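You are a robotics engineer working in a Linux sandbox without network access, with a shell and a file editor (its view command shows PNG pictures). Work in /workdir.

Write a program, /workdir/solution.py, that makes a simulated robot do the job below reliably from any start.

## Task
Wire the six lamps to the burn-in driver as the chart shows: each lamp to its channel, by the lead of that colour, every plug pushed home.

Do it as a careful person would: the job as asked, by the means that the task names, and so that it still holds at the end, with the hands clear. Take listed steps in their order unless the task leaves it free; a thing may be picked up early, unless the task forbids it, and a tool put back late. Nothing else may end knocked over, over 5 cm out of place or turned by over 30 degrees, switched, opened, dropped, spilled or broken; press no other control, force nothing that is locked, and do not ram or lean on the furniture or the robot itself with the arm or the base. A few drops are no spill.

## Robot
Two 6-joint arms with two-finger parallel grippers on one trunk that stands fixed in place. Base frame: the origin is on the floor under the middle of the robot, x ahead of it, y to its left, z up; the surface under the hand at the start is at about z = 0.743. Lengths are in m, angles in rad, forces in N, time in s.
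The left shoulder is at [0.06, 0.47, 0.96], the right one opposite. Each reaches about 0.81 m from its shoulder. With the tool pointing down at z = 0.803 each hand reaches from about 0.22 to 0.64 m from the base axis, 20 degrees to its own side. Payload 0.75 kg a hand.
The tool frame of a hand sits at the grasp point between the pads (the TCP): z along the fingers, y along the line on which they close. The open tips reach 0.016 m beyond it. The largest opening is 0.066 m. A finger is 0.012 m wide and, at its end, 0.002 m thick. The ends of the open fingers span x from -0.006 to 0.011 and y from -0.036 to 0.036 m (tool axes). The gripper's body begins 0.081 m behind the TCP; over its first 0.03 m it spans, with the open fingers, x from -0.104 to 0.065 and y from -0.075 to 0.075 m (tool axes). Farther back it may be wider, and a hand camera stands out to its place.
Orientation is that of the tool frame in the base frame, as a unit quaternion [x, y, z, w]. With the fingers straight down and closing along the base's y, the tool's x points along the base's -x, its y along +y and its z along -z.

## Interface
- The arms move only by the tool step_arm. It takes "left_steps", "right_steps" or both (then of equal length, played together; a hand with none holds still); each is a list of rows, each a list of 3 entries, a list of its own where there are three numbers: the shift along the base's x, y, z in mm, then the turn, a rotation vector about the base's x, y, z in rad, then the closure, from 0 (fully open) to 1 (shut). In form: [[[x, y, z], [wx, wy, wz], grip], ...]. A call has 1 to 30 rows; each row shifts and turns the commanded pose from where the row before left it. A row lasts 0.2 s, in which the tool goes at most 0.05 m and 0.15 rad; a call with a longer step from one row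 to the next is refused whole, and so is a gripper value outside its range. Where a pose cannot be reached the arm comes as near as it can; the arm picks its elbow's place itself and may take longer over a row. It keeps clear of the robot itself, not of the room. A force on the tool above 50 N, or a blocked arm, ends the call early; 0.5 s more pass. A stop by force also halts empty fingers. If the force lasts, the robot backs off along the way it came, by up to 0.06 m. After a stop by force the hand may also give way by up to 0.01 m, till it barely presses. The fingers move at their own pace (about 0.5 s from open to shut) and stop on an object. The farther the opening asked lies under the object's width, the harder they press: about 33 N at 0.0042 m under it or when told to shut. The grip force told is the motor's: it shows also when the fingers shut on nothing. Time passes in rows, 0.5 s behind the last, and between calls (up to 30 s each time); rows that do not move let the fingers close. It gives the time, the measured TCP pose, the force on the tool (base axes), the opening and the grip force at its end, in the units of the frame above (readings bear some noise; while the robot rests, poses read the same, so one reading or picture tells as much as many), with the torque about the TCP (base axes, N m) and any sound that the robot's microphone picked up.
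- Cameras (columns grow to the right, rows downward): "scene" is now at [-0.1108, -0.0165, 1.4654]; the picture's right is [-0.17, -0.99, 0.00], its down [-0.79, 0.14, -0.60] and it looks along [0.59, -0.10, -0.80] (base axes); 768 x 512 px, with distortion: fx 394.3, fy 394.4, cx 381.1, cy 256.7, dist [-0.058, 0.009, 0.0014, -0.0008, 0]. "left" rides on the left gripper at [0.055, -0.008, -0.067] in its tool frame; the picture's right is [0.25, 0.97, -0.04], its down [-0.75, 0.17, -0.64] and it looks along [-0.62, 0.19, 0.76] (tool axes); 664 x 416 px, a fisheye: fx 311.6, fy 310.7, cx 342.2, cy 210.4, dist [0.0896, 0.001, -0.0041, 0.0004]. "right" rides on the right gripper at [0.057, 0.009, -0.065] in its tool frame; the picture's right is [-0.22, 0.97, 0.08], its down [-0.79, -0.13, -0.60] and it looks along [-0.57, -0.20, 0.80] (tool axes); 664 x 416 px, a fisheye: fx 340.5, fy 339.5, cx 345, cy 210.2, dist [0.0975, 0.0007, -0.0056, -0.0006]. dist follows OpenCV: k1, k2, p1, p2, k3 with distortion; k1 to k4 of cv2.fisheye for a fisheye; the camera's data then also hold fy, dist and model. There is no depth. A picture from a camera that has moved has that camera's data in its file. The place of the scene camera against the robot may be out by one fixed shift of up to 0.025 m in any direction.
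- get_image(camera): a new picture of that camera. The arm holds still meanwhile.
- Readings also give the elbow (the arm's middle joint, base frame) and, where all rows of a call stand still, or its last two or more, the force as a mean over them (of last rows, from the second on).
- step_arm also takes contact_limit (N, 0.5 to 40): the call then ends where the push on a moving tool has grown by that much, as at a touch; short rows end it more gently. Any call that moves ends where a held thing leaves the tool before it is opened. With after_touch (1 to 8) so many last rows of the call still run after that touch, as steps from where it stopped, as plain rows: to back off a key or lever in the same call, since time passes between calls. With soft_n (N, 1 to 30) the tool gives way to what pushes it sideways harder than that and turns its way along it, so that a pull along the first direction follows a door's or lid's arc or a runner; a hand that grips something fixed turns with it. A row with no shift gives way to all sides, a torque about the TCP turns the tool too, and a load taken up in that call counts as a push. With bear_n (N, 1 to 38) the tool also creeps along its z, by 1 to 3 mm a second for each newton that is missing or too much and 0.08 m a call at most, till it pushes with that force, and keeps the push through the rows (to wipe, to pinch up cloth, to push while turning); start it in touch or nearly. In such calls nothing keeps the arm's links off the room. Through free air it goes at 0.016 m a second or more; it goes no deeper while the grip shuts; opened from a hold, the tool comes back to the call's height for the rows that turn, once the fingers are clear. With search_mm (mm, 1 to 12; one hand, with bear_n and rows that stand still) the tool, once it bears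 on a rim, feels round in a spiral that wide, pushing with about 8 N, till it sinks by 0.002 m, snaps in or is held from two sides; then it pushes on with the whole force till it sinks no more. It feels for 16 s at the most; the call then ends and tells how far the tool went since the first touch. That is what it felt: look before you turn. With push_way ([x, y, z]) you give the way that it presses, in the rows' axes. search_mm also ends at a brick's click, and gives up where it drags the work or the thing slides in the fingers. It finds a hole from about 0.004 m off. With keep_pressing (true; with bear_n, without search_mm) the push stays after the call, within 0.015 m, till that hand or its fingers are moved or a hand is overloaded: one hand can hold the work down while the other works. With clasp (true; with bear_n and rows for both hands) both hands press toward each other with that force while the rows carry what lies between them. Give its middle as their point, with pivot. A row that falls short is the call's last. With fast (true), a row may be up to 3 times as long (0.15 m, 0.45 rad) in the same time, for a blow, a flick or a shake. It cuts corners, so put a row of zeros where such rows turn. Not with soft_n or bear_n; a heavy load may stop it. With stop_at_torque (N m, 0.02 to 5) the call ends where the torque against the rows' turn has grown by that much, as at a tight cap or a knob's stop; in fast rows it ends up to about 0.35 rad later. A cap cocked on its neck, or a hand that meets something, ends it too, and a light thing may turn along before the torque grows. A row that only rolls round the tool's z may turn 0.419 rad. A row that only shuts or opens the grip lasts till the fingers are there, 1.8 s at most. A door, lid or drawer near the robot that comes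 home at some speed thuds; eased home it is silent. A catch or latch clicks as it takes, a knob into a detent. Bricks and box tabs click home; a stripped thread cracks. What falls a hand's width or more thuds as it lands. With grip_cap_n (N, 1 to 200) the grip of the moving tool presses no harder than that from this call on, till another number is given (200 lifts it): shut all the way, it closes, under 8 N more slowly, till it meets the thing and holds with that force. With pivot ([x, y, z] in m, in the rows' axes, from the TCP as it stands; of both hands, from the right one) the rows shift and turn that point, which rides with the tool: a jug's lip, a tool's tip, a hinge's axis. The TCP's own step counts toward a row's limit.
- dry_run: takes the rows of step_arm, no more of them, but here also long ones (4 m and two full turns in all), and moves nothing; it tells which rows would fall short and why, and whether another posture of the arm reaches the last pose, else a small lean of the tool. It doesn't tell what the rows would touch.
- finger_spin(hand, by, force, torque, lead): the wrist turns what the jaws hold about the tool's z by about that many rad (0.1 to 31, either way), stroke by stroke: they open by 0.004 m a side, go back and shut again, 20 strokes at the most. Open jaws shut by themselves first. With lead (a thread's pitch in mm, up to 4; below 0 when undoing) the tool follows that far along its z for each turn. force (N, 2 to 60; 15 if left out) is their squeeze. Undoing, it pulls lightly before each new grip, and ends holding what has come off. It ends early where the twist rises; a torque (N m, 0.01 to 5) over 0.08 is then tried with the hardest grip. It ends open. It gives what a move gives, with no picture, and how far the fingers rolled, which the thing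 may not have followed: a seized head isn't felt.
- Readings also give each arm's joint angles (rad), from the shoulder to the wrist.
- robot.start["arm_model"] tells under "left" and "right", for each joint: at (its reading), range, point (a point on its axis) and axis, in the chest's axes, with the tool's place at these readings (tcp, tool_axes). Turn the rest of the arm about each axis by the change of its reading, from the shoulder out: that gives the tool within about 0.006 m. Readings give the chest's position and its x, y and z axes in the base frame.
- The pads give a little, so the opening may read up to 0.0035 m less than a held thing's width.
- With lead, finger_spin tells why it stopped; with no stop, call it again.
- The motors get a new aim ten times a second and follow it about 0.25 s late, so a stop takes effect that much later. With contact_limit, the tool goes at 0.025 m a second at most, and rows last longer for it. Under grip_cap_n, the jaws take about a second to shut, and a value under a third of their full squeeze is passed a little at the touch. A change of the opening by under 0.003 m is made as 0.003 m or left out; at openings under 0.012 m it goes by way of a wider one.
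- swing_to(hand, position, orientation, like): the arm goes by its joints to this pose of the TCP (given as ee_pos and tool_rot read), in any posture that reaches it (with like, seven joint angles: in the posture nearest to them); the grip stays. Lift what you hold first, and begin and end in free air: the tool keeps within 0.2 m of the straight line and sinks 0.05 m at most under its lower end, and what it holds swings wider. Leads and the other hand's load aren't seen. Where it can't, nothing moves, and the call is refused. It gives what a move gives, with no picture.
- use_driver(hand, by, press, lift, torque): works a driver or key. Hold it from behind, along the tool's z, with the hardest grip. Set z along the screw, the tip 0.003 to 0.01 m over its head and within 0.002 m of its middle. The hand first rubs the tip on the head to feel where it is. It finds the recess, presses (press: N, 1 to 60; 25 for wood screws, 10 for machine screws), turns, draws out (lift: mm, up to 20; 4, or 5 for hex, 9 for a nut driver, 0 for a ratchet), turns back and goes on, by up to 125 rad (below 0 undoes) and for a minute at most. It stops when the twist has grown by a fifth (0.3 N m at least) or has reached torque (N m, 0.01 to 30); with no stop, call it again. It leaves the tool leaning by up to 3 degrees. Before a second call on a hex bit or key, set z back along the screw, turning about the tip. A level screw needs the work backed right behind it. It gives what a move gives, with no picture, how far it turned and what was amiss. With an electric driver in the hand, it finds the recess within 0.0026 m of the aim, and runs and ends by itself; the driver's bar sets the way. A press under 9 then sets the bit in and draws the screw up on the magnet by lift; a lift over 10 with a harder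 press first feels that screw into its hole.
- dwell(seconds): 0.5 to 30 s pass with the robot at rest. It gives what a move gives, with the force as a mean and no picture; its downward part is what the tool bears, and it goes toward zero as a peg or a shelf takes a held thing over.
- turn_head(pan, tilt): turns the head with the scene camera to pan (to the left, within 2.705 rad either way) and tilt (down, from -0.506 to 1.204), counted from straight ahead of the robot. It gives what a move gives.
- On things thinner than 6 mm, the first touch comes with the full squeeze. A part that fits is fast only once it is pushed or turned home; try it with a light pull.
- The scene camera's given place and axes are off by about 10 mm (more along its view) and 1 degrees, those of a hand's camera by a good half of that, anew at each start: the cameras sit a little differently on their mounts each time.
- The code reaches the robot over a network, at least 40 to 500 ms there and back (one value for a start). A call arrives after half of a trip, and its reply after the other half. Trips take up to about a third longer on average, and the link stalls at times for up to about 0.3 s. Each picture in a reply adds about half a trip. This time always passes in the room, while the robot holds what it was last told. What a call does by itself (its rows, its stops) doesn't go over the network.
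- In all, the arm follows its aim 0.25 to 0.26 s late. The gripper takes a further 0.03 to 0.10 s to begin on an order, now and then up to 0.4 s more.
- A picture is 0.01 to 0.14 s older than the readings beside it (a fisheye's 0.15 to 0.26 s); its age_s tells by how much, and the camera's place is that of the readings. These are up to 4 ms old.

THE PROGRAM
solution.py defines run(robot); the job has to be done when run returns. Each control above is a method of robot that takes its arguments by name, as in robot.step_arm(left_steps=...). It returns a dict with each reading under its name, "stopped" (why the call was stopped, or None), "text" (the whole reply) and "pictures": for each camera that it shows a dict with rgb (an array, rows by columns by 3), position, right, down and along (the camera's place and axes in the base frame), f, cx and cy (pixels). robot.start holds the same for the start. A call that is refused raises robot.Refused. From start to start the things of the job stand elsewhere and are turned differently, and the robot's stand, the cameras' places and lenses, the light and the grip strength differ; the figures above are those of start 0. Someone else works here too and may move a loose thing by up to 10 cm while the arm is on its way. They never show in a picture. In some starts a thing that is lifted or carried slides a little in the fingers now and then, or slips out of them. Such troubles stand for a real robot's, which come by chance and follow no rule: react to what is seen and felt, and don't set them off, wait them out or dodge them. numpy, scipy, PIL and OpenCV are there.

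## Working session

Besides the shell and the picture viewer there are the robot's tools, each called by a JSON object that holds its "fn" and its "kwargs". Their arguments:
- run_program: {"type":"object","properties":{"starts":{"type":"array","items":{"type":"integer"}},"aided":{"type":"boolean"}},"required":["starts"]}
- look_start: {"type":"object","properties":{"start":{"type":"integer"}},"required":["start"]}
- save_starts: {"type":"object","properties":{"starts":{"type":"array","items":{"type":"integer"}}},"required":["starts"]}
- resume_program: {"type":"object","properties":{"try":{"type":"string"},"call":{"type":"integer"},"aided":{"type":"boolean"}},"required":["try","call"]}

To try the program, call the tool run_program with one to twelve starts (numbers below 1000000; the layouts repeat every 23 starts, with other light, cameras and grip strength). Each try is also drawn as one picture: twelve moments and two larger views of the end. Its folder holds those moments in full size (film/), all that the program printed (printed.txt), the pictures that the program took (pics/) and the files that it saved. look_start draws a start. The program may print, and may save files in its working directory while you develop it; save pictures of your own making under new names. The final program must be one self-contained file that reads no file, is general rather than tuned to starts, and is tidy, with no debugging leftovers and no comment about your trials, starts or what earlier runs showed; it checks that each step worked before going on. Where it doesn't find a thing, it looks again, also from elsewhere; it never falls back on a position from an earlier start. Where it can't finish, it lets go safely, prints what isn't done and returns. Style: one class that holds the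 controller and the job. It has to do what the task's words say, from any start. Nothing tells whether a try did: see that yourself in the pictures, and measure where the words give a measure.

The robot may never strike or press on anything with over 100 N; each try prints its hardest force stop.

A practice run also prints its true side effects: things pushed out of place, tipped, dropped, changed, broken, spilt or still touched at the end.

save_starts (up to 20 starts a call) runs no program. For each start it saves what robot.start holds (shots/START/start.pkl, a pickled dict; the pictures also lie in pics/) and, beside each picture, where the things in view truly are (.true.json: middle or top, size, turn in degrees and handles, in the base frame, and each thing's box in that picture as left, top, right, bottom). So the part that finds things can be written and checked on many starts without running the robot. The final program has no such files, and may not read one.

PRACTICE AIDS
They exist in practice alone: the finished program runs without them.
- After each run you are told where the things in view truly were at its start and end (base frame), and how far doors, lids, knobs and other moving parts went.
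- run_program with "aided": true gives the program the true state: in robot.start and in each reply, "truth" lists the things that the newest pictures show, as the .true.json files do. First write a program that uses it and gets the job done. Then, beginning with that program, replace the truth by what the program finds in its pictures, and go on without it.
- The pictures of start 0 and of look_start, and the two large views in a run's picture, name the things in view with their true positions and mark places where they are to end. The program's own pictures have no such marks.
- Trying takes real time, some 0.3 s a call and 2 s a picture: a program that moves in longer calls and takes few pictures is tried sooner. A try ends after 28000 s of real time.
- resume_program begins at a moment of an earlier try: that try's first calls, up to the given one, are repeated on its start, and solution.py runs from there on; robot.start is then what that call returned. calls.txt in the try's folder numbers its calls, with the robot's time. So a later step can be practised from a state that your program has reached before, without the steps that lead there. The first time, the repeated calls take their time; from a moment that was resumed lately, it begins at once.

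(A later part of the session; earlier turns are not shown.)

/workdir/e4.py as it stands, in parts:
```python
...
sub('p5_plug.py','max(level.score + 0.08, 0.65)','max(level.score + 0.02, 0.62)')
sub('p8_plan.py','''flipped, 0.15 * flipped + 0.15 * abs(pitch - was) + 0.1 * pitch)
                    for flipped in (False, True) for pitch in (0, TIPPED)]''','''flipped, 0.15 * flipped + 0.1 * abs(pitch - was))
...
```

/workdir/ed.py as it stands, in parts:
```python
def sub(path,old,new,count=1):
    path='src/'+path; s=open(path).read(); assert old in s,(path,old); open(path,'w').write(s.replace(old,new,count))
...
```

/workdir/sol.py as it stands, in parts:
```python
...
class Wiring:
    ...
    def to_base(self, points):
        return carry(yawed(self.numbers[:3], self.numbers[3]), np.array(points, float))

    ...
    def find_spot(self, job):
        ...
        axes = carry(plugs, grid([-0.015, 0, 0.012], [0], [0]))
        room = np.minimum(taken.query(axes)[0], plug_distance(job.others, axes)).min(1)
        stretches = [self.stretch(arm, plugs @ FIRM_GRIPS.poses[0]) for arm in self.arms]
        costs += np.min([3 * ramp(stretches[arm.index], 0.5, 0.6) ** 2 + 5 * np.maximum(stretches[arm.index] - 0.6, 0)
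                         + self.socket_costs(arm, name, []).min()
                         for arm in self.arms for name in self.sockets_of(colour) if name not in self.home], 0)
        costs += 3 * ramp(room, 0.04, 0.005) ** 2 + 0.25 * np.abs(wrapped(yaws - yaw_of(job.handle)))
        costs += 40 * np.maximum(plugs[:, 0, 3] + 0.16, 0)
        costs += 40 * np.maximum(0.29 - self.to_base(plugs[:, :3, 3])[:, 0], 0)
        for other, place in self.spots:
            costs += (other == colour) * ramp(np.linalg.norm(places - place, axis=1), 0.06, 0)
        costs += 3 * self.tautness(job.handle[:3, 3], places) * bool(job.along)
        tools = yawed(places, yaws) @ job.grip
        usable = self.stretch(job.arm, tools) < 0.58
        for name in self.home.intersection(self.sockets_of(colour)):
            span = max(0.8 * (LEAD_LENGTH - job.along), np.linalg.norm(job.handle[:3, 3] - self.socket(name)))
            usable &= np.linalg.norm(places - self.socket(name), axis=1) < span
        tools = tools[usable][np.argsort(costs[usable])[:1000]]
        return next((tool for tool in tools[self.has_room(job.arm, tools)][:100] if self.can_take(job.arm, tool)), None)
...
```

```bash
cd /workdir && cat src/p0_head.py && cat rec.py && cat ed.py
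```

```text
"""Wires six lamps to the burn-in driver as the chart shows.

All work is done in the rig frame: its origin lies on the bench under the middle of the driver's front, x runs into
the sockets, y to the left and z up. The parts' shapes are given at their nominal size; their true size is measured.
"""
from collections import Counter
from types import SimpleNamespace

import cv2
import numpy as np
from scipy.ndimage import gaussian_filter1d
from scipy.optimize import linear_sum_assignment
from scipy.spatial import KDTree
from scipy.spatial.transform import Rotation

HANDS = {"left": 1, "right": -1}
JOINTS = [0, 1, 3, 4, 5, 6]  # the readings that belong to real joints

# The rig: a lamp box, the driver and a lamp box, with their fronts in one plane.
SOCKETS = dict(zip("ABC123456DEF", (0.35, 0.275, 0.2, 0.1, 0.06, 0.02, -0.02, -0.06, -0.1, -0.2, -0.275, -0.35)))
SOCKET_HEIGHT, FOOT = 0.043, 0.0045
BOXES = ((0.1645, 0.3855, 0.075, 1), (-0.128, 0.128, 0.094, -1), (-0.3855, -0.1645, 0.075, 1))  # y, y, top, shade

# A finger in the tool frame, y counted from its pad: the wedge of its end, and the bulk behind that.
FINGER_END = np.array([[8.66, 0, 16], [-1.24, 0, 16], [8.66, 1.8, 16], [-1.24, 1.8, 16],
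                       [-15.74, 3.9, -25], [17, 3.9, -25], [17, 19.4, -25], [-12, 19.4, -25]]) / 1000
FINGER_BULK = np.array([[x, y, z] for y, z, xs in ((3.9, -25, (-16, 17)), (22, -25, (-16, 17)), (48, -42, (-22, 22)),
                                                   (8.6, -75, (-33, 27)), (52, -75, (-33, 27))) for x in xs]) / 1000
CORNERS = np.mgrid[-1:2, -1:2, -1:2].reshape(3, -1).T
HAND_BODY = CORNERS * [0.085, 0.075, 0.015] + [-0.02, 0, -0.096]
CAMERA_BODY = CORNERS * [0.022, 0.022, 0.013] + [0, 0, -0.013]  # in the camera's frame
DECK_FRONT, DECK_TOP = 0.16, 0.845  # the robot's own deck in the base frame, with some room
GAP = 0.022  # the opening with which the fingers go round a plug
PINCH = np.array([0.0037, 0, 0.0135])  # where the middle of a held plug should be
FRICTION = np.array([2.7, 17.0, 6.5, 3.0, 4.0, 5.0]) / 1000  # how far each joint trails its command
STIFFNESS = np.array([140, 250, 320, 90, 200, 40])  # of each joint's motor, in N m per rad
USUAL_POSTURE = np.array([0.6, 0.5, 1.6, 0, 0.8, 0.4])
JOINT_LOW, JOINT_HIGH = [-2.9, -1.7, 0.6, -2.0, 0.2, -2.9], [2.9, 1.17, 3.0, 2.0, 2.1, 2.9]  # of postures to work in
ARM_PLAY = np.diag([0.0012] * 3 + [0.005] * 3 + [0]) ** 2  # what the calibration leaves of a hand camera's error
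READING_NOISE = np.repeat([0.00005, 0.0012], 3)

# A plug in its own frame: x runs from the middle of the body to the pin.
PLUG_HALF = np.array([0.01376, 0.00626, 0.00626])
PIN_TIP, BOOT_END, PLUG_HEIGHT, CABLE_HEIGHT = 0.0232, -0.0255, 0.006, 0.002
TIPPED = 0.6  # the usual pitch of a plug that stands on its pin
SHORTFALLS = (0.0011, 0.0014, 0.0022)  # how far out a plug that is home may look: unheard, snapped in, pushed again
ABOUT_TURN = np.diag([-1.0, -1, 1, 1])
CABLE_STEP = 0.008
LEAD_LENGTH = 0.49
BLOOM = 0.6  # pixels by which a plug looks wider than it is
COLOURS = {"red": (0.62, 0.195, 0.185), "orange": (0.54, 0.305, 0.155), "yellow": (0.475, 0.40, 0.125),
           "green": (0.205, 0.495, 0.30), "blue": (0.17, 0.28, 0.55), "white": (0.333, 0.333, 0.333)}
MAP_CORNER, MAP_STEP, MAP_SIZE = np.array([0, 0.62]), 0.0015, (850, 310)  # the bench as seen from above

# The hand's x, z and lean for a row of views of the bench: the usual one, and two for a closer look.
LOOKOUTS = ((-0.25, 0.17, -0.36), (-0.16, 0.13, -0.15), (-0.3, 0.14, -0.55))


import pickle as _pk, sys as _sys, time as _time, traceback as _tb, re as _re
np.set_printoptions(linewidth=200, formatter={'float': lambda x: '%.1f' % x})
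_out = open('out.txt', 'w')
def say(*a): print(*a, file=_out, flush=True)
class Recorder:
    def __init__(s, robot):
        s.r = robot; s.start = robot.start; s.Refused = robot.Refused; s.f = open('rec.pkl', 'wb'); s.n = 0
        _pk.dump(('start', {}, robot.start), s.f)
    def __getattr__(s, name):
        def call(**k):
            r = getattr(s.r, name)(**k); s.n += 1
            q = dict(r); q['pictures'] = {c: dict(p, rgb=cv2.imencode('.jpg', np.asarray(p['rgb'])[..., ::-1], [cv2.IMWRITE_JPEG_QUALITY, 97, cv2.IMWRITE_JPEG_SAMPLING_FACTOR, cv2.IMWRITE_JPEG_SAMPLING_FACTOR_444])[1]) for c, p in r['pictures'].items()}
            _pk.dump((name, k, q), s.f); s.f.flush()
            extra = [l for l in r['text'].split('\n') if not l.startswith(('left_', 'right_', 'chest', 'head', 'clock', 'left joints', 'right joints', 'taken', 'stops so far', 'heard: snap'))]
            if extra: say(s.n, '   CALL', *extra)
            return r
        return call
class Dev(Wiring):
    looks = open('looks.pkl', 'wb')
    def note(s, *a): say(s.robot.n, *a)
    def look(s, arm, *a, **k):
        v = super().look(arm, *a, **k); v.call = s.robot.n; v.small = np.uint8(v.rgb)
        _pk.dump(dict(call=v.call, hand=arm.name, camera=v.camera, mount=arm.mount, opening=arm.opening, white=getattr(arm, 'white', None), numbers=s.numbers, sighting=v.sighting, home=set(s.home), joints=arm.joints), s.looks); s.looks.flush()
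        return v
    def record(s, job):
        s.note("JOB", job.arm.name, job.plug.colour, job.socket, round(job.along, 3), round(job.cost, 2), round(job.tolerance, 2), (s.stance(job.arm, job.handle @ job.grip) * 1000).astype(int), job.spot is not None and (s.stance(job.arm, job.spot)[[0, 1, 3]] * 1000).astype(int))
        P = grid(np.arange(0.02, -0.38, -0.001), np.arange(0.5, -0.5, -0.001), [0.003]).reshape(400, 1000, 3)
        im = np.zeros((400, 1000, 3), np.uint8); best = np.full((400, 1000), np.inf)
        for v in s.views:
            loc = carry(inv(v.camera), P); px = project(v, loc); d = np.linalg.norm(loc, axis=-1); b = (d < best) & (sample(1 - v.hidden, px) > .9)
            im[b] = sample(v.small, px)[b][:, ::-1]; best[b] = d[b]
        f = lambda p: (int((0.5 - p[1]) * 1000), int((0.02 - p[0]) * 1000))
        for p in job.others + [job.plug]: cv2.circle(im, f(carry(p.pose, np.array([[.026, 0, 0]]))[0]), 2, (0, 0, 0), -1)
        for T, col in ((job.handle @ job.grip, (255, 0, 255)), (getattr(job, 'spot', None), (255, 255, 0))):
            if T is not None:
                for sd in (1, -1): cv2.line(im, *map(f, carry(T, np.array([[-.002, sd * .012, .014], [.01, sd * .012, .014]]))), col, 2)
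                cv2.circle(im, f((T @ job.arm.mount)[:3, 3]), 4, col, 1)
        cv2.putText(im, '%d %s %s %s' % (s.robot.n, job.arm.name, job.plug.colour, job.socket), (5, 390), 0, .6, (255, 255, 255), 1)
        cv2.imwrite('job%04d.jpg' % s.robot.n, im)
def run(robot):
    t = _time.time()
    d = Dev(Recorder(robot))
    try: d.run()
    except Exception: say(_tb.format_exc())
    d.note("END", sorted(set(SOCKETS) - d.home), len(d.failures), len(d.spots))
    say('real', round(_time.time() - t), 'cpu', round(_time.process_time()), 'MB', __import__('resource').getrusage(0).ru_maxrss // 1024)
def sub(path,old,new,count=1):
    path='src/'+path; s=open(path).read(); assert old in s,(path,old); open(path,'w').write(s.replace(old,new,count))
def cut(path,start,end,new):
    path='src/'+path; s=open(path).read(); a=s.index(start); b=s.index(end,a) if end else len(s); open(path,'w').write(s[:a]+new+s[b:])
```

```bash
cd /workdir && python3 - <<'E'
from ed import *
sub('p8_plan.py','''        costs += 40 * np.maximum(0.29 - self.to_base(plugs[:, :3, 3])[:, 0], 0)
''','''        costs += 40 * np.maximum(0.29 - self.to_base(plugs[:, :3, 3])[:, 0], 0)
        costs += 20 * np.maximum(0.26 - self.to_base(places)[:, 0], 0)
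''')
E
sh build.sh && cat sol.py rec.py > solution.py && python3 -c "import ast;ast.parse(open('solution.py').read())" && rm -rf src_024 && cp -r src src_024 && df -h . | tail -1
```

```text
/dev/vda        252G   12G   70G  14% /
```

{"fn": "run_program", "kwargs": {"starts": [88,89,90,91,92,93,94,95,96,97,98,128]}}

```text
start 88: the program ran to its end; ended at 2118 s after 946 calls; force stops 0; side effects: none; picture: runs/024_start88/film.png
truly, at the start (base frame, m): red lead middle [0.448, 0.307, 0.738]; red plug middle [0.432, 0.173, 0.742], turned -85.0 degrees; red plug middle [0.479, 0.158, 0.742], turned 109.0 degrees; blue lead middle [0.288, 0.111, 0.738]; blue plug middle [0.324, 0.056, 0.742], turned -45.0 degrees; blue plug middle [0.459, 0.044, 0.742], turned 18.0 degrees; yellow lead middle [0.356, 0.263, 0.738]; yellow plug middle [0.308, 0.131, 0.742], turned 71.0 degrees; yellow plug middle [0.352, 0.115, 0.742], turned 95.0 degrees; green lead middle [0.308, -0.309, 0.738]; green plug middle [0.246, -0.165, 0.742], turned -62.0 degrees; green plug middle [0.387, -0.174, 0.742], turned -87.0 degrees; white lead middle [0.459, -0.224, 0.738]; white plug middle [0.429, -0.082, 0.742], turned 81.0 degrees; white plug middle [0.477, -0.08, 0.742], turned 103.0 degrees; orange lead middle [0.325, -0.227, 0.738]
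truly, at the end (base frame, m): red lead middle [0.398, 0.214, 0.762]; red plug middle [0.487, 0.083, 0.777], turned 76.0 degrees; red plug middle [0.471, 0.371, 0.778], turned 93.0 degrees; blue lead middle [0.372, 0.143, 0.756]; blue plug middle [0.489, 0.042, 0.777], turned 94.0 degrees; blue plug middle [0.475, 0.296, 0.777], turned 179.0 degrees; yellow lead middle [0.409, 0.111, 0.762]; yellow plug middle [0.48, 0.221, 0.778], turned -87.0 degrees; yellow plug middle [0.493, -0.038, 0.777], turned -96.0 degrees; green lead middle [0.39, -0.047, 0.762]; green plug middle [0.485, 0.122, 0.777], turned -35.0 degrees; green plug middle [0.501, -0.177, 0.777], turned -19.0 degrees; white lead middle [0.392, -0.175, 0.756]; white plug middle [0.496, -0.079, 0.777], turned -159.0 degrees; white plug middle [0.505, -0.253, 0.777], turned 119.0 degrees; orange lead middle [0.393, -0.166, 0.758]
All twelve plugs are home.

start 89: the program ran to its end; ended at 2004 s after 1016 calls; force stops 4, the hardest at 50 N; side effects: none; picture: runs/024_start89/film.png
truly, at the start (base frame, m): red lead middle [0.481, 0.343, 0.735]; red plug middle [0.472, 0.27, 0.738], turned -109.0 degrees; red plug middle [0.464, 0.172, 0.738], turned 74.0 degrees; blue lead middle [0.376, 0.25, 0.735]; blue plug middle [0.336, 0.093, 0.738], turned 130.0 degrees; blue plug middle [0.39, 0.14, 0.738], turned -144.0 degrees; yellow lead middle [0.226, 0.31, 0.733]; yellow plug middle [0.255, 0.187, 0.738], turned -68.0 degrees; yellow plug middle [0.294, 0.182, 0.738], turned -132.0 degrees; green lead middle [0.421, -0.137, 0.735]; green plug middle [0.378, -0.024, 0.738], turned -122.0 degrees; green plug middle [0.411, 0.022, 0.738], turned 95.0 degrees; white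 lead middle [0.504, -0.179, 0.735]; white plug middle [0.49, -0.023, 0.738], turned 79.0 degrees; white plug middle [0.533, -0.059, 0.738], turned -26.0 degrees; orange lead middle [0.252, -0.134, 0.731]
truly, at the end (base frame, m): red lead middle [0.479, 0.347, 0.763]; red plug middle [0.525, 0.446, 0.771], turned 96.0 degrees; red plug middle [0.543, 0.158, 0.771], turned -151.0 degrees; blue lead middle [0.417, 0.257, 0.746]; blue plug middle [0.545, 0.121, 0.771], turned 98.0 degrees; blue plug middle [0.529, 0.377, 0.771], turned 168.0 degrees; yellow lead middle [0.416, 0.187, 0.752]; yellow plug middle [0.549, 0.047, 0.771], turned 95.0 degrees; yellow plug middle [0.533, 0.308, 0.771], turned -81.0 degrees; green lead middle [0.432, 0.039, 0.748]; green plug middle [0.541, 0.195, 0.771], turned -87.0 degrees; green plug middle [0.557, -0.102, 0.771], turned 87.0 degrees; white lead middle [0.44, -0.085, 0.748]; white plug middle [0.561, -0.172, 0.771], turned 13.0 degrees; white plug middle [0.552, 0.01, 0.771], turned 95.0 degrees; orange lead middle [0.447, -0.082, 0.753]
All twelve plugs are home.

start 90: the program ran to its end; ended at 4845 s after 2206 calls; force stops 1, the hardest at 52 N; side effects: none; picture: runs/024_start90/film.png
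truly, at the start (base frame, m): red lead middle [0.433, 0.263, 0.736]; red plug middle [0.382, 0.12, 0.739], turned 114.0 degrees; red plug middle [0.428, 0.132, 0.739], turned -64.0 degrees; blue lead middle [0.365, 0.267, 0.737]; blue plug middle [0.324, 0.168, 0.739], turned 14.0 degrees; blue plug middle [0.359, 0.112, 0.739], turned -98.0 degrees; yellow lead middle [0.408, 0.427, 0.735]; yellow plug middle [0.41, 0.28, 0.739], turned 119.0 degrees; yellow plug middle [0.455, 0.296, 0.739], turned -145.0 degrees; green lead middle [0.474, 0.056, 0.738]; green plug middle [0.504, 0.191, 0.74], turned -65.0 degrees; green plug middle [0.512, 0.113, 0.739], turned -90.0 degrees; white lead middle [0.532, -0.165, 0.736]; white plug middle [0.519, -0.049, 0.739], turned -58.0 degrees; white plug middle [0.523, -0.016, 0.739], turned 131.0 degrees; orange lead middle [0.277, -0.111, 0.735]
truly, at the end (base frame, m): red lead middle [0.428, 0.317, 0.758]; red plug middle [0.541, 0.205, 0.773], turned 128.0 degrees; red plug middle [0.515, 0.492, 0.773], turned 95.0 degrees; blue lead middle [0.429, 0.279, 0.752]; blue plug middle [0.544, 0.167, 0.773], turned -91.0 degrees; blue plug middle [0.521, 0.421, 0.772], turned 136.0 degrees; yellow lead middle [0.454, 0.237, 0.757]; yellow plug middle [0.527, 0.351, 0.772], turned 119.0 degrees; yellow plug middle [0.551, 0.091, 0.773], turned -85.0 degrees; green lead middle [0.476, 0.084, 0.75]; green plug middle [0.537, 0.243, 0.772], turned -163.0 degrees; green plug middle [0.563, -0.055, 0.773], turned -86.0 degrees; white lead middle [0.459, -0.026, 0.758]; white plug middle [0.568, -0.126, 0.771], turned 75.0 degrees; white plug middle [0.554, 0.053, 0.773], turned -85.0 degrees; orange lead middle [0.523, -0.059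, 0.748]
All twelve plugs are home.

start 91: the program ran to its end; ended at 2441 s after 1218 calls; force stops 4, the hardest at 50 N; side effects: none; picture: runs/024_start91/film.png
truly, at the start (base frame, m): red lead middle [0.477, 0.393, 0.739]; red plug middle [0.436, 0.278, 0.742], turned -84.0 degrees; red plug middle [0.438, 0.244, 0.742], turned -99.0 degrees; blue lead middle [0.253, 0.306, 0.739]; blue plug middle [0.313, 0.164, 0.742], turned 108.0 degrees; blue plug middle [0.314, 0.194, 0.742], turned -63.0 degrees; yellow lead middle [0.322, 0.473, 0.739]; yellow plug middle [0.334, 0.316, 0.742], turned 62.0 degrees; yellow plug middle [0.393, 0.365, 0.742], turned -55.0 degrees; green lead middle [0.325, -0.113, 0.74]; green plug middle [0.351, -0.006, 0.742], turned -29.0 degrees; green plug middle [0.355, 0.04, 0.742], turned 121.0 degrees; white lead middle [0.493, 0.009, 0.739]; white plug middle [0.42, 0.131, 0.742], turned 106.0 degrees; white plug middle [0.441, 0.137, 0.742], turned -104.0 degrees; orange lead middle [0.296, -0.114, 0.74]
truly, at the end (base frame, m): red lead middle [0.454, 0.364, 0.752]; red plug middle [0.525, 0.234, 0.777], turned -47.0 degrees; red plug middle [0.516, 0.523, 0.776], turned 96.0 degrees; blue lead middle [0.417, 0.321, 0.758]; blue plug middle [0.518, 0.451, 0.776], turned 126.0 degrees; blue plug middle [0.527, 0.195, 0.776], turned -89.0 degrees; yellow lead middle [0.4, 0.243, 0.752]; yellow plug middle [0.529, 0.118, 0.777], turned -22.0 degrees; yellow plug middle [0.52, 0.379, 0.776], turned -164.0 degrees; green lead middle [0.451, 0.108, 0.753]; green plug middle [0.533, -0.027, 0.776], turned -88.0 degrees; green plug middle [0.524, 0.272, 0.776], turned -6.0 degrees; white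 lead middle [0.422, -0.028, 0.754]; white plug middle [0.536, -0.099, 0.776], turned 89.0 degrees; white plug middle [0.53, 0.08, 0.776], turned -89.0 degrees; orange lead middle [0.421, -0.011, 0.758]
All twelve plugs are home.

start 92: the program ran to its end; ended at 2165 s after 986 calls; force stops 0; side effects: none; picture: runs/024_start92/film.png
truly, at the start (base frame, m): red lead middle [0.458, 0.192, 0.747]; red plug middle [0.452, 0.042, 0.75], turned 127.0 degrees; red plug middle [0.514, 0.093, 0.75], turned -128.0 degrees; blue lead middle [0.354, 0.136, 0.746]; blue plug middle [0.286, 0.007, 0.75], turned 61.0 degrees; blue plug middle [0.332, -0.008, 0.75], turned 74.0 degrees; yellow lead middle [0.351, 0.259, 0.747]; yellow plug middle [0.291, 0.136, 0.75], turned -114.0 degrees; yellow plug middle [0.426, 0.115, 0.75], turned -48.0 degrees; green lead middle [0.421, -0.219, 0.746]; green plug middle [0.428, -0.091, 0.75], turned -135.0 degrees; green plug middle [0.466, -0.071, 0.75], turned 81.0 degrees; white lead middle [0.492, -0.36, 0.746]; white plug middle [0.479, -0.231, 0.75], turned -41.0 degrees; white plug middle [0.522, -0.209, 0.75], turned 120.0 degrees; orange lead middle [0.25, -0.258, 0.746]
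truly, at the end (base frame, m): red lead middle [0.412, 0.181, 0.761]; red plug middle [0.528, 0.036, 0.785], turned 87.0 degrees; red plug middle [0.534, 0.325, 0.785], turned 79.0 degrees; blue lead middle [0.404, 0.13, 0.764]; blue plug middle [0.527, -0.004, 0.785], turned 85.0 degrees; blue plug middle [0.532, 0.251, 0.785], turned -17.0 degrees; yellow lead middle [0.431, 0.038, 0.767]; yellow plug middle [0.526, -0.083, 0.785], turned 88.0 degrees; yellow plug middle [0.531, 0.177, 0.784], turned -126.0 degrees; green lead middle [0.437, -0.074, 0.761]; green plug middle [0.523, -0.224, 0.785], turned 78.0 degrees; green plug middle [0.529, 0.075, 0.785], turned -97.0 degrees; white lead middle [0.401, -0.203, 0.767]; white plug middle [0.525, -0.123, 0.785], turned -77.0 degrees; white plug middle [0.521, -0.299, 0.785], turned -96.0 degrees; orange lead middle [0.411, -0.204, 0.765]
All twelve plugs are home.

start 93: the program ran to its end; ended at 2195 s after 1066 calls; force stops 0; side effects: none; picture: runs/024_start93/film.png
truly, at the start (base frame, m): red lead middle [0.484, 0.202, 0.748]; red plug middle [0.409, 0.058, 0.752], turned 46.0 degrees; red plug middle [0.543, 0.064, 0.752], turned -22.0 degrees; blue lead middle [0.29, 0.384, 0.749]; blue plug middle [0.281, 0.242, 0.752], turned 79.0 degrees; blue plug middle [0.312, 0.242, 0.752], turned -48.0 degrees; yellow lead middle [0.356, 0.348, 0.748]; yellow plug middle [0.359, 0.199, 0.752], turned 87.0 degrees; yellow plug middle [0.374, 0.212, 0.752], turned 158.0 degrees; green lead middle [0.271, 0.027, 0.748]; green plug middle [0.29, 0.163, 0.752], turned -22.0 degrees; green plug middle [0.346, 0.153, 0.752], turned -113.0 degrees; white lead middle [0.511, -0.148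, 0.749]; white plug middle [0.436, -0.037, 0.752], turned -122.0 degrees; white plug middle [0.496, 0.009, 0.752], turned 52.0 degrees; orange lead middle [0.361, -0.286, 0.748]
truly, at the end (base frame, m): red lead middle [0.446, 0.281, 0.776]; red plug middle [0.549, 0.142, 0.789], turned -175.0 degrees; red plug middle [0.543, 0.432, 0.789], turned -33.0 degrees; blue lead middle [0.419, 0.226, 0.765]; blue plug middle [0.549, 0.101, 0.789], turned 93.0 degrees; blue plug middle [0.545, 0.355, 0.789], turned -141.0 degrees; yellow lead middle [0.426, 0.173, 0.765]; yellow plug middle [0.55, 0.018, 0.788], turned 93.0 degrees; yellow plug middle [0.546, 0.278, 0.789], turned -141.0 degrees; green lead middle [0.494, 0.008, 0.775]; green plug middle [0.553, -0.118, 0.789], turned 169.0 degrees; green plug middle [0.548, 0.182, 0.789], turned -28.0 degrees; white lead middle [0.46, -0.113, 0.768]; white plug middle [0.551, -0.023, 0.789], turned 90.0 degrees; white plug middle [0.555, -0.195, 0.789], turned 91.0 degrees; orange lead middle [0.459, -0.123, 0.769]
All twelve plugs are home.

start 94: the program ran to its end; ended at 1708 s after 820 calls; force stops 1, the hardest at 50 N; side effects: none; picture: runs/024_start94/film.png
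truly, at the start (base frame, m): red lead middle [0.476, 0.245, 0.753]; red plug middle [0.449, 0.088, 0.756], turned -142.0 degrees; red plug middle [0.507, 0.134, 0.756], turned 75.0 degrees; blue lead middle [0.315, 0.232, 0.753]; blue plug middle [0.233, 0.127, 0.756], turned -100.0 degrees; blue plug middle [0.381, 0.064, 0.756], turned 129.0 degrees; yellow lead middle [0.436, 0.466, 0.753]; yellow plug middle [0.323, 0.372, 0.756], turned -136.0 degrees; yellow plug middle [0.44, 0.31, 0.756], turned 82.0 degrees; green lead middle [0.41, -0.206, 0.753]; green plug middle [0.407, -0.083, 0.756], turned -131.0 degrees; green plug middle [0.433, -0.049, 0.756], turned 72.0 degrees; white lead middle [0.487, -0.176, 0.753]; white plug middle [0.504, -0.046, 0.756], turned -31.0 degrees; white plug middle [0.537, -0.032, 0.756], turned 54.0 degrees; orange lead middle [0.296, -0.146, 0.753]
truly, at the end (base frame, m): red lead middle [0.443, 0.329, 0.783]; red plug middle [0.492, 0.476, 0.793], turned 63.0 degrees; red plug middle [0.527, 0.188, 0.793], turned 79.0 degrees; blue lead middle [0.408, 0.238, 0.768]; blue plug middle [0.531, 0.147, 0.793], turned -47.0 degrees; blue plug middle [0.502, 0.399, 0.793], turned -117.0 degrees; yellow lead middle [0.404, 0.205, 0.768]; yellow plug middle [0.541, 0.065, 0.794], turned 91.0 degrees; yellow plug middle [0.511, 0.323, 0.793], turned -130.0 degrees; green lead middle [0.429, 0.053, 0.77]; green plug middle [0.522, 0.228, 0.794], turned -153.0 degrees; green plug middle [0.558, -0.07, 0.793], turned 97.0 degrees; white lead middle [0.446, -0.009, 0.773]; white plug middle [0.567, -0.146, 0.793], turned 111.0 degrees; white plug middle [0.546, 0.024, 0.793], turned 97.0 degrees; orange lead middle [0.445,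 -0.071, 0.773]
All twelve plugs are home.

start 95: the program ran to its end; ended at 2257 s after 987 calls; force stops 0; side effects: none; picture: runs/024_start95/film.png
truly, at the start (base frame, m): red lead middle [0.426, 0.171, 0.744]; red plug middle [0.416, 0.005, 0.748], turned 87.0 degrees; red plug middle [0.468, 0.078, 0.748], turned -130.0 degrees; blue lead middle [0.27, 0.133, 0.745]; blue plug middle [0.284, 0.003, 0.748], turned 78.0 degrees; blue plug middle [0.253, -0.015, 0.748], turned -83.0 degrees; yellow lead middle [0.381, 0.319, 0.744]; yellow plug middle [0.335, 0.197, 0.748], turned -139.0 degrees; yellow plug middle [0.36, 0.171, 0.748], turned 85.0 degrees; green lead middle [0.372, -0.306, 0.744]; green plug middle [0.384, -0.165, 0.748], turned -117.0 degrees; green plug middle [0.403, -0.168, 0.748], turned 104.0 degrees; white lead middle [0.471, -0.23, 0.745]; white plug middle [0.486, -0.081, 0.748], turned -89.0 degrees; white plug middle [0.469, -0.1, 0.748], turned 102.0 degrees; orange lead middle [0.3, -0.276, 0.745]
truly, at the end (base frame, m): red lead middle [0.441, 0.231, 0.758]; red plug middle [0.545, 0.057, 0.782], turned 87.0 degrees; red plug middle [0.56, 0.346, 0.782], turned 88.0 degrees; blue lead middle [0.446, 0.152, 0.762]; blue plug middle [0.556, 0.273, 0.782], turned -99.0 degrees; blue plug middle [0.543, 0.018, 0.783], turned 84.0 degrees; yellow lead middle [0.441, 0.092, 0.763]; yellow plug middle [0.552, 0.201, 0.782], turned 177.0 degrees; yellow plug middle [0.539, -0.059, 0.782], turned -96.0 degrees; green lead middle [0.461, -0.048, 0.775]; green plug middle [0.531, -0.203, 0.782], turned 81.0 degrees; green plug middle [0.547, 0.096, 0.783], turned -92.0 degrees; white lead middle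 [0.449, -0.157, 0.764]; white plug middle [0.537, -0.098, 0.782], turned 87.0 degrees; white plug middle [0.527, -0.275, 0.782], turned -59.0 degrees; orange lead middle [0.464, -0.182, 0.763]
All twelve plugs are home.

start 96: the program ran to its end; ended at 1859 s after 939 calls; force stops 0; side effects: none; picture: runs/024_start96/film.png
truly, at the start (base frame, m): red lead middle [0.462, 0.223, 0.744]; red plug middle [0.462, 0.114, 0.748], turned -173.0 degrees; red plug middle [0.447, 0.064, 0.748], turned 12.0 degrees; blue lead middle [0.226, 0.259, 0.745]; blue plug middle [0.202, 0.119, 0.748], turned -72.0 degrees; blue plug middle [0.264, 0.158, 0.748], turned -77.0 degrees; yellow lead middle [0.366, 0.25, 0.744]; yellow plug middle [0.314, 0.143, 0.748], turned -112.0 degrees; yellow plug middle [0.417, 0.081, 0.748], turned 113.0 degrees; green lead middle [0.302, -0.082, 0.744]; green plug middle [0.277, 0.098, 0.748], turned 126.0 degrees; green plug middle [0.401, -0.016, 0.748], turned -126.0 degrees; white lead middle [0.481, -0.133, 0.745]; white plug middle [0.496, -0.012, 0.748], turned -144.0 degrees; white plug middle [0.469, 0.021, 0.748], turned 157.0 degrees; orange lead middle [0.215, -0.139, 0.744]
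truly, at the end (base frame, m): red lead middle [0.414, 0.325, 0.763]; red plug middle [0.491, 0.466, 0.782], turned 93.0 degrees; red plug middle [0.504, 0.177, 0.782], turned -131.0 degrees; blue lead middle [0.375, 0.259, 0.76]; blue plug middle [0.505, 0.138, 0.783], turned 14.0 degrees; blue plug middle [0.494, 0.393, 0.782], turned 96.0 degrees; yellow lead middle [0.385, 0.181, 0.76]; yellow plug middle [0.509, 0.059, 0.782], turned 91.0 degrees; yellow plug middle [0.497, 0.319, 0.782], turned 135.0 degrees; green lead middle [0.39, 0.057, 0.759]; green plug middle [0.502, 0.215, 0.782], turned 65.0 degrees; green plug middle [0.515, -0.083, 0.782], turned 97.0 degrees; white lead middle [0.381, -0.079, 0.758]; white plug middle [0.511, 0.02, 0.782], turned 92.0 degrees; white plug middle [0.518, -0.157, 0.782], turned 68.0 degrees; orange lead middle [0.401, -0.071, 0.763]
All twelve plugs are home.

start 97: the program ran to its end; ended at 1543 s after 782 calls; force stops 0; side effects: none; picture: runs/024_start97/film.png
truly, at the start (base frame, m): red lead middle [0.499, 0.264, 0.746]; red plug middle [0.472, 0.113, 0.75], turned 81.0 degrees; red plug middle [0.497, 0.136, 0.75], turned -78.0 degrees; blue lead middle [0.242, 0.416, 0.746]; blue plug middle [0.233, 0.282, 0.75], turned -74.0 degrees; blue plug middle [0.279, 0.269, 0.75], turned 106.0 degrees; yellow lead middle [0.395, 0.372, 0.746]; yellow plug middle [0.323, 0.252, 0.75], turned -94.0 degrees; yellow plug middle [0.387, 0.222, 0.75], turned 87.0 degrees; green lead middle [0.37, -0.025, 0.748]; green plug middle [0.311, 0.094, 0.75], turned -89.0 degrees; green plug middle [0.398, 0.122, 0.75], turned -124.0 degrees; white lead middle [0.372, -0.164, 0.746]; white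 plug middle [0.456, -0.077, 0.75], turned -134.0 degrees; white plug middle [0.503, -0.073, 0.75], turned 34.0 degrees; orange lead middle [0.262, -0.064, 0.746]
truly, at the end (base frame, m): red lead middle [0.45, 0.295, 0.763]; red plug middle [0.541, 0.431, 0.783], turned -90.0 degrees; red plug middle [0.523, 0.143, 0.783], turned 5.0 degrees; blue lead middle [0.405, 0.242, 0.762]; blue plug middle [0.521, 0.106, 0.783], turned -5.0 degrees; blue plug middle [0.537, 0.361, 0.783], turned -158.0 degrees; yellow lead middle [0.42, 0.168, 0.762]; yellow plug middle [0.532, 0.291, 0.783], turned 128.0 degrees; yellow plug middle [0.516, 0.031, 0.783], turned 84.0 degrees; green lead middle [0.43, 0.033, 0.763]; green plug middle [0.506, -0.117, 0.782], turned 28.0 degrees; green plug middle [0.526, 0.18, 0.783], turned 179.0 degrees; white lead middle [0.397, -0.092, 0.759]; white plug middle [0.501, -0.188, 0.782], turned 1.0 degrees; white plug middle [0.514, -0.006, 0.783], turned 86.0 degrees; orange lead middle [0.394, -0.087, 0.772]
All twelve plugs are home.

start 98: the program ran to its end; ended at 1646 s after 805 calls; force stops 1, the hardest at 50 N; side effects: none; picture: runs/024_start98/film.png
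truly, at the start (base frame, m): red lead middle [0.418, 0.214, 0.752]; red plug middle [0.324, 0.102, 0.755], turned -85.0 degrees; red plug middle [0.436, 0.061, 0.755], turned 88.0 degrees; blue lead middle [0.286, 0.199, 0.752]; blue plug middle [0.273, 0.067, 0.755], turned -82.0 degrees; blue plug middle [0.294, 0.05, 0.755], turned 88.0 degrees; yellow lead middle [0.422, 0.274, 0.752]; yellow plug middle [0.325, 0.164, 0.755], turned -169.0 degrees; yellow plug middle [0.456, 0.112, 0.755], turned 116.0 degrees; green lead middle [0.349, -0.267, 0.752]; green plug middle [0.384, -0.127, 0.755], turned 64.0 degrees; green plug middle [0.428, -0.146, 0.755], turned 73.0 degrees; white lead middle [0.451, -0.111, 0.753]; white plug middle [0.426, 0.032, 0.755], turned 76.0 degrees; white plug middle [0.472, 0.027, 0.755], turned 105.0 degrees; orange lead middle [0.319, -0.194, 0.754]
truly, at the end (base frame, m): red lead middle [0.438, 0.245, 0.769]; red plug middle [0.538, 0.09, 0.789], turned 79.0 degrees; red plug middle [0.573, 0.377, 0.789], turned 123.0 degrees; blue lead middle [0.436, 0.186, 0.769]; blue plug middle [0.564, 0.306, 0.789], turned -140.0 degrees; blue plug middle [0.535, 0.052, 0.789], turned 83.0 degrees; yellow lead middle [0.418, 0.129, 0.764]; yellow plug middle [0.525, -0.023, 0.789], turned 83.0 degrees; yellow plug middle [0.556, 0.236, 0.788], turned 169.0 degrees; green lead middle [0.413, -0.022, 0.767]; green plug middle [0.543, 0.128, 0.789], turned 146.0 degrees; green plug middle [0.507, -0.169, 0.789], turned -17.0 degrees; white lead middle [0.399, -0.121, 0.768]; white plug middle [0.499, -0.24, 0.789], turned -94.0 degrees; white plug middle [0.521, -0.061, 0.789], turned 87.0 degrees; orange lead middle [0.417, -0.138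, 0.772]
All twelve plugs are home.

start 128: the program ran to its end; ended at 7522 s after 3523 calls; force stops 0; side effects: none; picture: runs/024_start128/film.png
truly, at the start (base frame, m): red lead middle [0.505, 0.391, 0.8]; red plug middle [0.437, 0.333, 0.755], turned -40.0 degrees; red plug middle [0.499, 0.245, 0.755], turned 159.0 degrees; blue lead middle [0.323, 0.468, 0.751]; blue plug middle [0.253, 0.343, 0.755], turned -145.0 degrees; blue plug middle [0.305, 0.326, 0.755], turned -87.0 degrees; yellow lead middle [0.379, 0.348, 0.751]; yellow plug middle [0.354, 0.206, 0.755], turned 114.0 degrees; yellow plug middle [0.402, 0.206, 0.755], turned 106.0 degrees; green lead middle [0.463, -0.164, 0.752]; green plug middle [0.442, -0.028, 0.755], turned -85.0 degrees; green plug middle [0.464, -0.017, 0.755], turned -152.0 degrees; white lead middle [0.43, -0.088, 0.757]; white plug middle [0.418, 0.054, 0.755], turned 108.0 degrees; white plug middle [0.465, 0.047, 0.755], turned -98.0 degrees; orange lead middle [0.387, -0.069, 0.752]
truly, at the end (base frame, m): red lead middle [0.453, 0.326, 0.783]; red plug middle [0.501, 0.192, 0.788], turned 93.0 degrees; red plug middle [0.508, 0.481, 0.788], turned -90.0 degrees; blue lead middle [0.379, 0.288, 0.766]; blue plug middle [0.5, 0.155, 0.788], turned 74.0 degrees; blue plug middle [0.505, 0.411, 0.789], turned -12.0 degrees; yellow lead middle [0.377, 0.215, 0.765]; yellow plug middle [0.498, 0.08, 0.788], turned 158.0 degrees; yellow plug middle [0.504, 0.341, 0.788], turned -171.0 degrees; green lead middle [0.406, 0.075, 0.781]; green plug middle [0.502, 0.229, 0.789], turned -153.0 degrees; green plug middle [0.493, -0.069, 0.787], turned -106.0 degrees; white lead middle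 [0.418, -0.073, 0.781]; white plug middle [0.497, 0.043, 0.788], turned 92.0 degrees; white plug middle [0.491, -0.138, 0.788], turned -156.0 degrees; orange lead middle [0.421, -0.043, 0.778]
All twelve plugs are home.
```

```bash
cd /workdir && python3 lg.py 024_start128 | cut -c1-200
```

```text
== 024_start128
11 mount 0.98
21 sightings [True, True, True, True, True]
29 mount 0.93
39 sightings [True, True, True, True, True]
54 l red N a0.412 c-2.06 t0.5 (-42,314,744)>(-233,264) s2.3
84 r green N a0.073 c-1.67 t0.5 (-54,-223,1152)>(-233,-383) s2.8
113 r green N a0.306 c-1.87 t0.5 (-76,-426,-123)>(-221,-275) s2.3
143 r green N a0.082 c-1.68 t0.5 (-45,-157,822)>(-197,-420) MISS1 s1.8
173 l red N a0.034 c-1.59 t0.5 (-29,118,-380)>(-197,12) MISS1 blk1.0 FAILED
195 l red N a0.209 c-1.78 t0.5 (-44,270,-732)>(-197,336) MISS1 s1.6
225 l red A a0.0 c-0.77 t0.5 (-79,215,-1265) MISS1 s11.0 pin[0.4,-0.7,-1.1]r-0.0/0.368 1.1/16 2.2/24 3.6/29 7.0/23* seat7.9/34 iA:1.0[-0.4,-0.2]
268 l yellow C a0.0 c-0.12 t0.5 (-114,71,-1581) MISS1 s11.0 pin[0.8,-0.5,0.7]r-0.0/0.381 2.2/19 2.8/21 4.5/13 5.9/26 8.1/25 9.9/31* seat10.0/32 iC:1.0[-0.1,-0.1]
313 r white E a0.0 c-0.28 t0.5 (-109,-190,591) MISS1 s11.0 pin[0.2,-0.1,-0.5]r0.0/0.482 1.5/21 3.2/25 4.9/30 8.7/29* seat9.1/36 iE:0.95[-0.6,-0.1]
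356 l white 6 a0.0 c0.24 t0.5 (-113,-163,986) MISS1 s11.0 pin[-0.8,-0.3,-0.5]r-0.2/0.519 0.4/21 2.5/10 3.5/36 4.9/33 8.1/42* seat8.8/39 i6:1.0[-0.2,-0.1]
399 r green D a0.0 c-0.64 t0.5 (-83,-414,-1184) MISS1 s11.0 pin[-0.2,0.5,-0.7]r0.1/0.519 3.6/17 5.8/25 7.6/31 8.6/36 11.2/24* seat11.6/39 iD:0.97[-0.1,-0.2]
442 l red 2 a0.0 c0.39 t0.58 (-203,188,-1302) MISS1 s10.8 held1.0/1.0[-4.5,3.7,384.2]0.0108 held0.99/0.99[-4.9,4.1,381.7]0.0108 held0.99/0.99[-5.1,4.3,379.0]0.0108 pin[-1.2,-0.7,-1.1]r-0.0/0.445 -0.5/
486 r orange F a0.0 c0.4 t0.5 (-197,-99,1955) MISS1 s10.8 pin[0.8,0.2,-0.6]r0.0/0.434 2.2/13 2.6/20 4.8/22 6.2/24 10.3/26* seat10.5/28 iF:1.0[-0.3,-0.1]
530 l blue B a0.0 c0.47 t0.5 (-231,194,-2023) MISS1 s11.0 pin[0.1,0.1,-0.6]r-0.0/0.366 1.1/22 2.9/15 3.8/28 5.4/35 6.2/38 8.6/44* seat8.7/38 iB:1.0[-0.7,-0.1]
575 l yellow 5 a0.0 c0.61 t0.5 (-160,76,-1581) MISS1 s11.0 pin[-0.4,0.4,-0.7]r-0.0/0.521 0.9/18 2.1/19 3.4/21 4.4/28 8.6/33* seat8.7/41 i5:1.0[-0.4,-0.2]
619 r orange N a0.0 c1.52 t0.5 (-159,-83,2315)>(-211,-71) MISS1 FAILED
645 l blue N a0.05 c2.33 t0.5 (-217,145,-1552)>(-209,96) MISS1 s2.3
674 l blue 3 a0.0 c0.15 t0.5 (-154,81,-770) MISS1 s11.0 pin[-0.4,-0.6,-0.9]r-0.0/0.47 1.1/23 2.7/18 3.8/26 5.3/26 8.6/23* seat8.7/37 i3:1.0[-0.3,-0.2]
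718 r orange N a0.034 c2.1 t0.5 (-142,-107,1918)>(-197,-107) MISS1 s1.8
748 l orange 4 a0.0 c-0.11 t0.5 (-197,-105,1360) MISS1 refit0.94/0.43 s11.0 held0.75/1.0[3.5,-3.3,641.4]0.011 pin[-1.2,0.6,0.8]r-0.0/0.46 0.4/17 0.4/26 1.2/16 2.0/28 2.7/28 4.5/26 6.7/33 9.0/41* seat9
828 r green N a0.05 c5.82 t0.51 (-311,-217,2958)>(-209,-131) MISS110 829:REACH 832:REACH 833:REACH 834:REACH 835:REACH FAILED
889 r green N a0.082 c6.15 t0.51 (-280,-225,3058)>(-137,-119) MISS110 s0.5 FAILED
953 r green N a0.17 c-2.05 t0.5 (-158,-268,-299)>(-233,-107) MISS110 s2.1 964:STOP FAILED
1017 l green N a0.034 c6.22 t0.51 (-325,-186,-3133)>(-209,-167) MISS110 1018:REACH 1019:REACH blkinf FAILED
1074 r green N a0.089 c6.35 t0.5 (-268,-174,3100)>(-137,-119) MISS110 s0.0 FAILED
1137 l green N a0.113 c6.64 t0.51 (-241,-172,-3383)>(-137,36) MISS110 s0.0 FAILED
1200 r green N a0.073 c6.68 t0.59 (-287,-175,3300)>(-161,-107) MISS110 s0.0 FAILED
1263 l green N a0.034 c6.82 t0.64 (-324,-172,-2883)>(-209,-167) MISS110 1264:REACH 1265:REACH 1269:REACH 1270:REACH FAILED
1325 r green N a0.138 c6.76 t0.51 (-215,-182,2658)>(-125,-119) MISS110 s0.0 FAILED
1388 r green N a0.177 c7.16 t0.51 (-191,-200,2700)>(-125,-119) MISS110 FAILED
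1446 r green N a0.194 c7.33 t0.52 (-167,-209,2858)>(-125,-131) MISS110 blk1.0 FAILED
1504 l green N a0.057 c7.32 t0.73 (-299,-168,-2983)>(-209,-155) MISS110 s0.0 FAILED
1567 r green N a0.105 c7.38 t0.68 (-257,-164,2958)>(-125,-119) MISS110 s0.0 FAILED
1631 l green N a0.082 c6.85 t0.62 (-276,-154,-3183)>(-149,-35) MISS110 s0.0 FAILED
1695 r green N a0.034 c7.52 t0.77 (-324,-165,3050)>(-209,-167) MISS110 1696:REACH 1697:REACH blkinf FAILED
1752 l green N a0.13 c7.77 t0.69 (-231,-170,-583)>(-101,-35) MISS110 s0.0 FAILED
1814 r green N a0.153 c7.82 t0.66 (-205,-191,-483)>(-101,-95) MISS110 s0.0 FAILED
1875 r green N a0.209 c7.93 t0.57 (-150,-211,3100)>(-125,-167) MISS110 blk1.0 FAILED
1933 l green N a0.185 c8.37 t0.72 (-179,-203,-383)>(-101,12) MISS110 s0.0 FAILED
1994 r green N a0.066 c8.47 t0.86 (-296,-164,2550)>(-197,-107) MISS110 1995:REACH s0.0 FAILED
2058 l green N a0.13 c7.9 t0.72 (-231,-187,-441)>(-101,-35) MISS110 s0.0 FAILED
2119 r green N a0.098 c8.25 t0.8 (-255,-178,-141)>(-137,-119) MISS110 s0.0 FAILED
2180 r green N a0.145 c8.8 t0.88 (-215,-193,2800)>(-125,-119) MISS110 s0.0 FAILED
2244 l green N a0.082 c8.79 t0.94 (-275,-175,-3633)>(-149,-35) MISS110 s2.1
2310 r green N a0.034 c6.34 t0.5 (-328,-109,3300)>(-209,-167) MISS110 2311:REACH 2312:REACH 2314:REACH 2315:REACH 2316:REACH 2317:REACH FAILED
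2371 l green N a0.066 c6.44 t0.51 (-295,-108,-3224)>(-197,-107) MISS110 s0.2 FAILED
2434 r green N a0.098 c6.65 t0.5 (-261,-111,2958)>(-125,-107) MISS110 s2.1
2498 l green N a0.098 c6.9 t0.5 (-262,-111,-3383)>(-125,0) MISS110 s0.0 FAILED
2562 r green N a0.13 c7.17 t0.5 (-233,-123,2300)>(-125,-167) MISS110 s0.0 FAILED
2624 l green N a0.034 c7.25 t0.63 (-325,-98,-3383)>(-209,-167) MISS110 2626:REACH blkinf FAILED
2681 r green N a0.162 c7.49 t0.52 (-216,-143,2300)>(-101,-167) MISS110 s0.0 FAILED
2744 l green N a0.082 c7.55 t0.66 (-278,-105,-3383)>(-137,0) MISS110 s0.0 FAILED
2807 r green N a0.185 c7.83 t0.55 (-200,-164,2300)>(-101,-167) MISS110 s0.0 FAILED
2870 l green N a0.05 c7.76 t0.75 (-309,-102,-3183)>(-209,-155) MISS110 s0.7
2935 l green N a0.034 c9.57 t1.03 (-326,-166,-2983)>(-185,-83) MISS110 2937:REACH 2938:REACH 2940:REACH 2941:REACH 2942:REACH 2943:REACH FAILED
2997 r green N a0.082 c9.7 t0.98 (-278,-164,3550)>(-161,-119) MISS110 s1.8
3062 l green N a0.034 c8.92 t0.9 (-324,-154,-3083)>(-185,-71) MISS110 3063:REACH 3064:REACH 3066:REACH 3067:REACH 3068:REACH 3069:REACH FAILED
3123 r green N a0.089 c9.5 t0.88 (-268,-157,2650)>(-137,-95) MISS110 s2.5
3187 l green N a0.034 c7.93 t0.56 (-326,-134,-3333)>(-197,-83) MISS110 3189:REACH 3191:REACH 3192:REACH 3193:REACH 3194:REACH FAILED
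3248 r green N a0.073 c8.1 t0.63 (-288,-143,3000)>(-149,-155) MISS110 s1.8
3313 l green N a0.057 c9.73 t0.91 (-299,-154,-3324)>(-197,-83) MISS110 s1.6
3378 r green N a0.057 c8.33 t0.59 (-294,-139,3200)>(-221,-179) MISS110 s1.2
3409 l green 1 a0.0 c-0.3 t0.5 (-134,-161,-63) s10.8 pin[0.4,-0.1,-0.3]r-0.0/0.425 3.2/12 4.3/22 6.3/17 7.6/30 11.2/24* seat11.4/35 i1:1.0[-0.8,-0.2] iD:0.98[-1.6,-0.1]
3477 r green D a0.0 c0.1 t0.5 (-36,-205,-1) s5.3 pin[7.3,-0.6,-0.5]r0.0/0.524 7.7/28 7.8/31 8.3/32 8.8/38 9.0/37 9.0/43 9.3/42 iD:0.97[-0.6,-0.1]
3523 END [] 36 16
real 6568 cpu 406 MB 287
```

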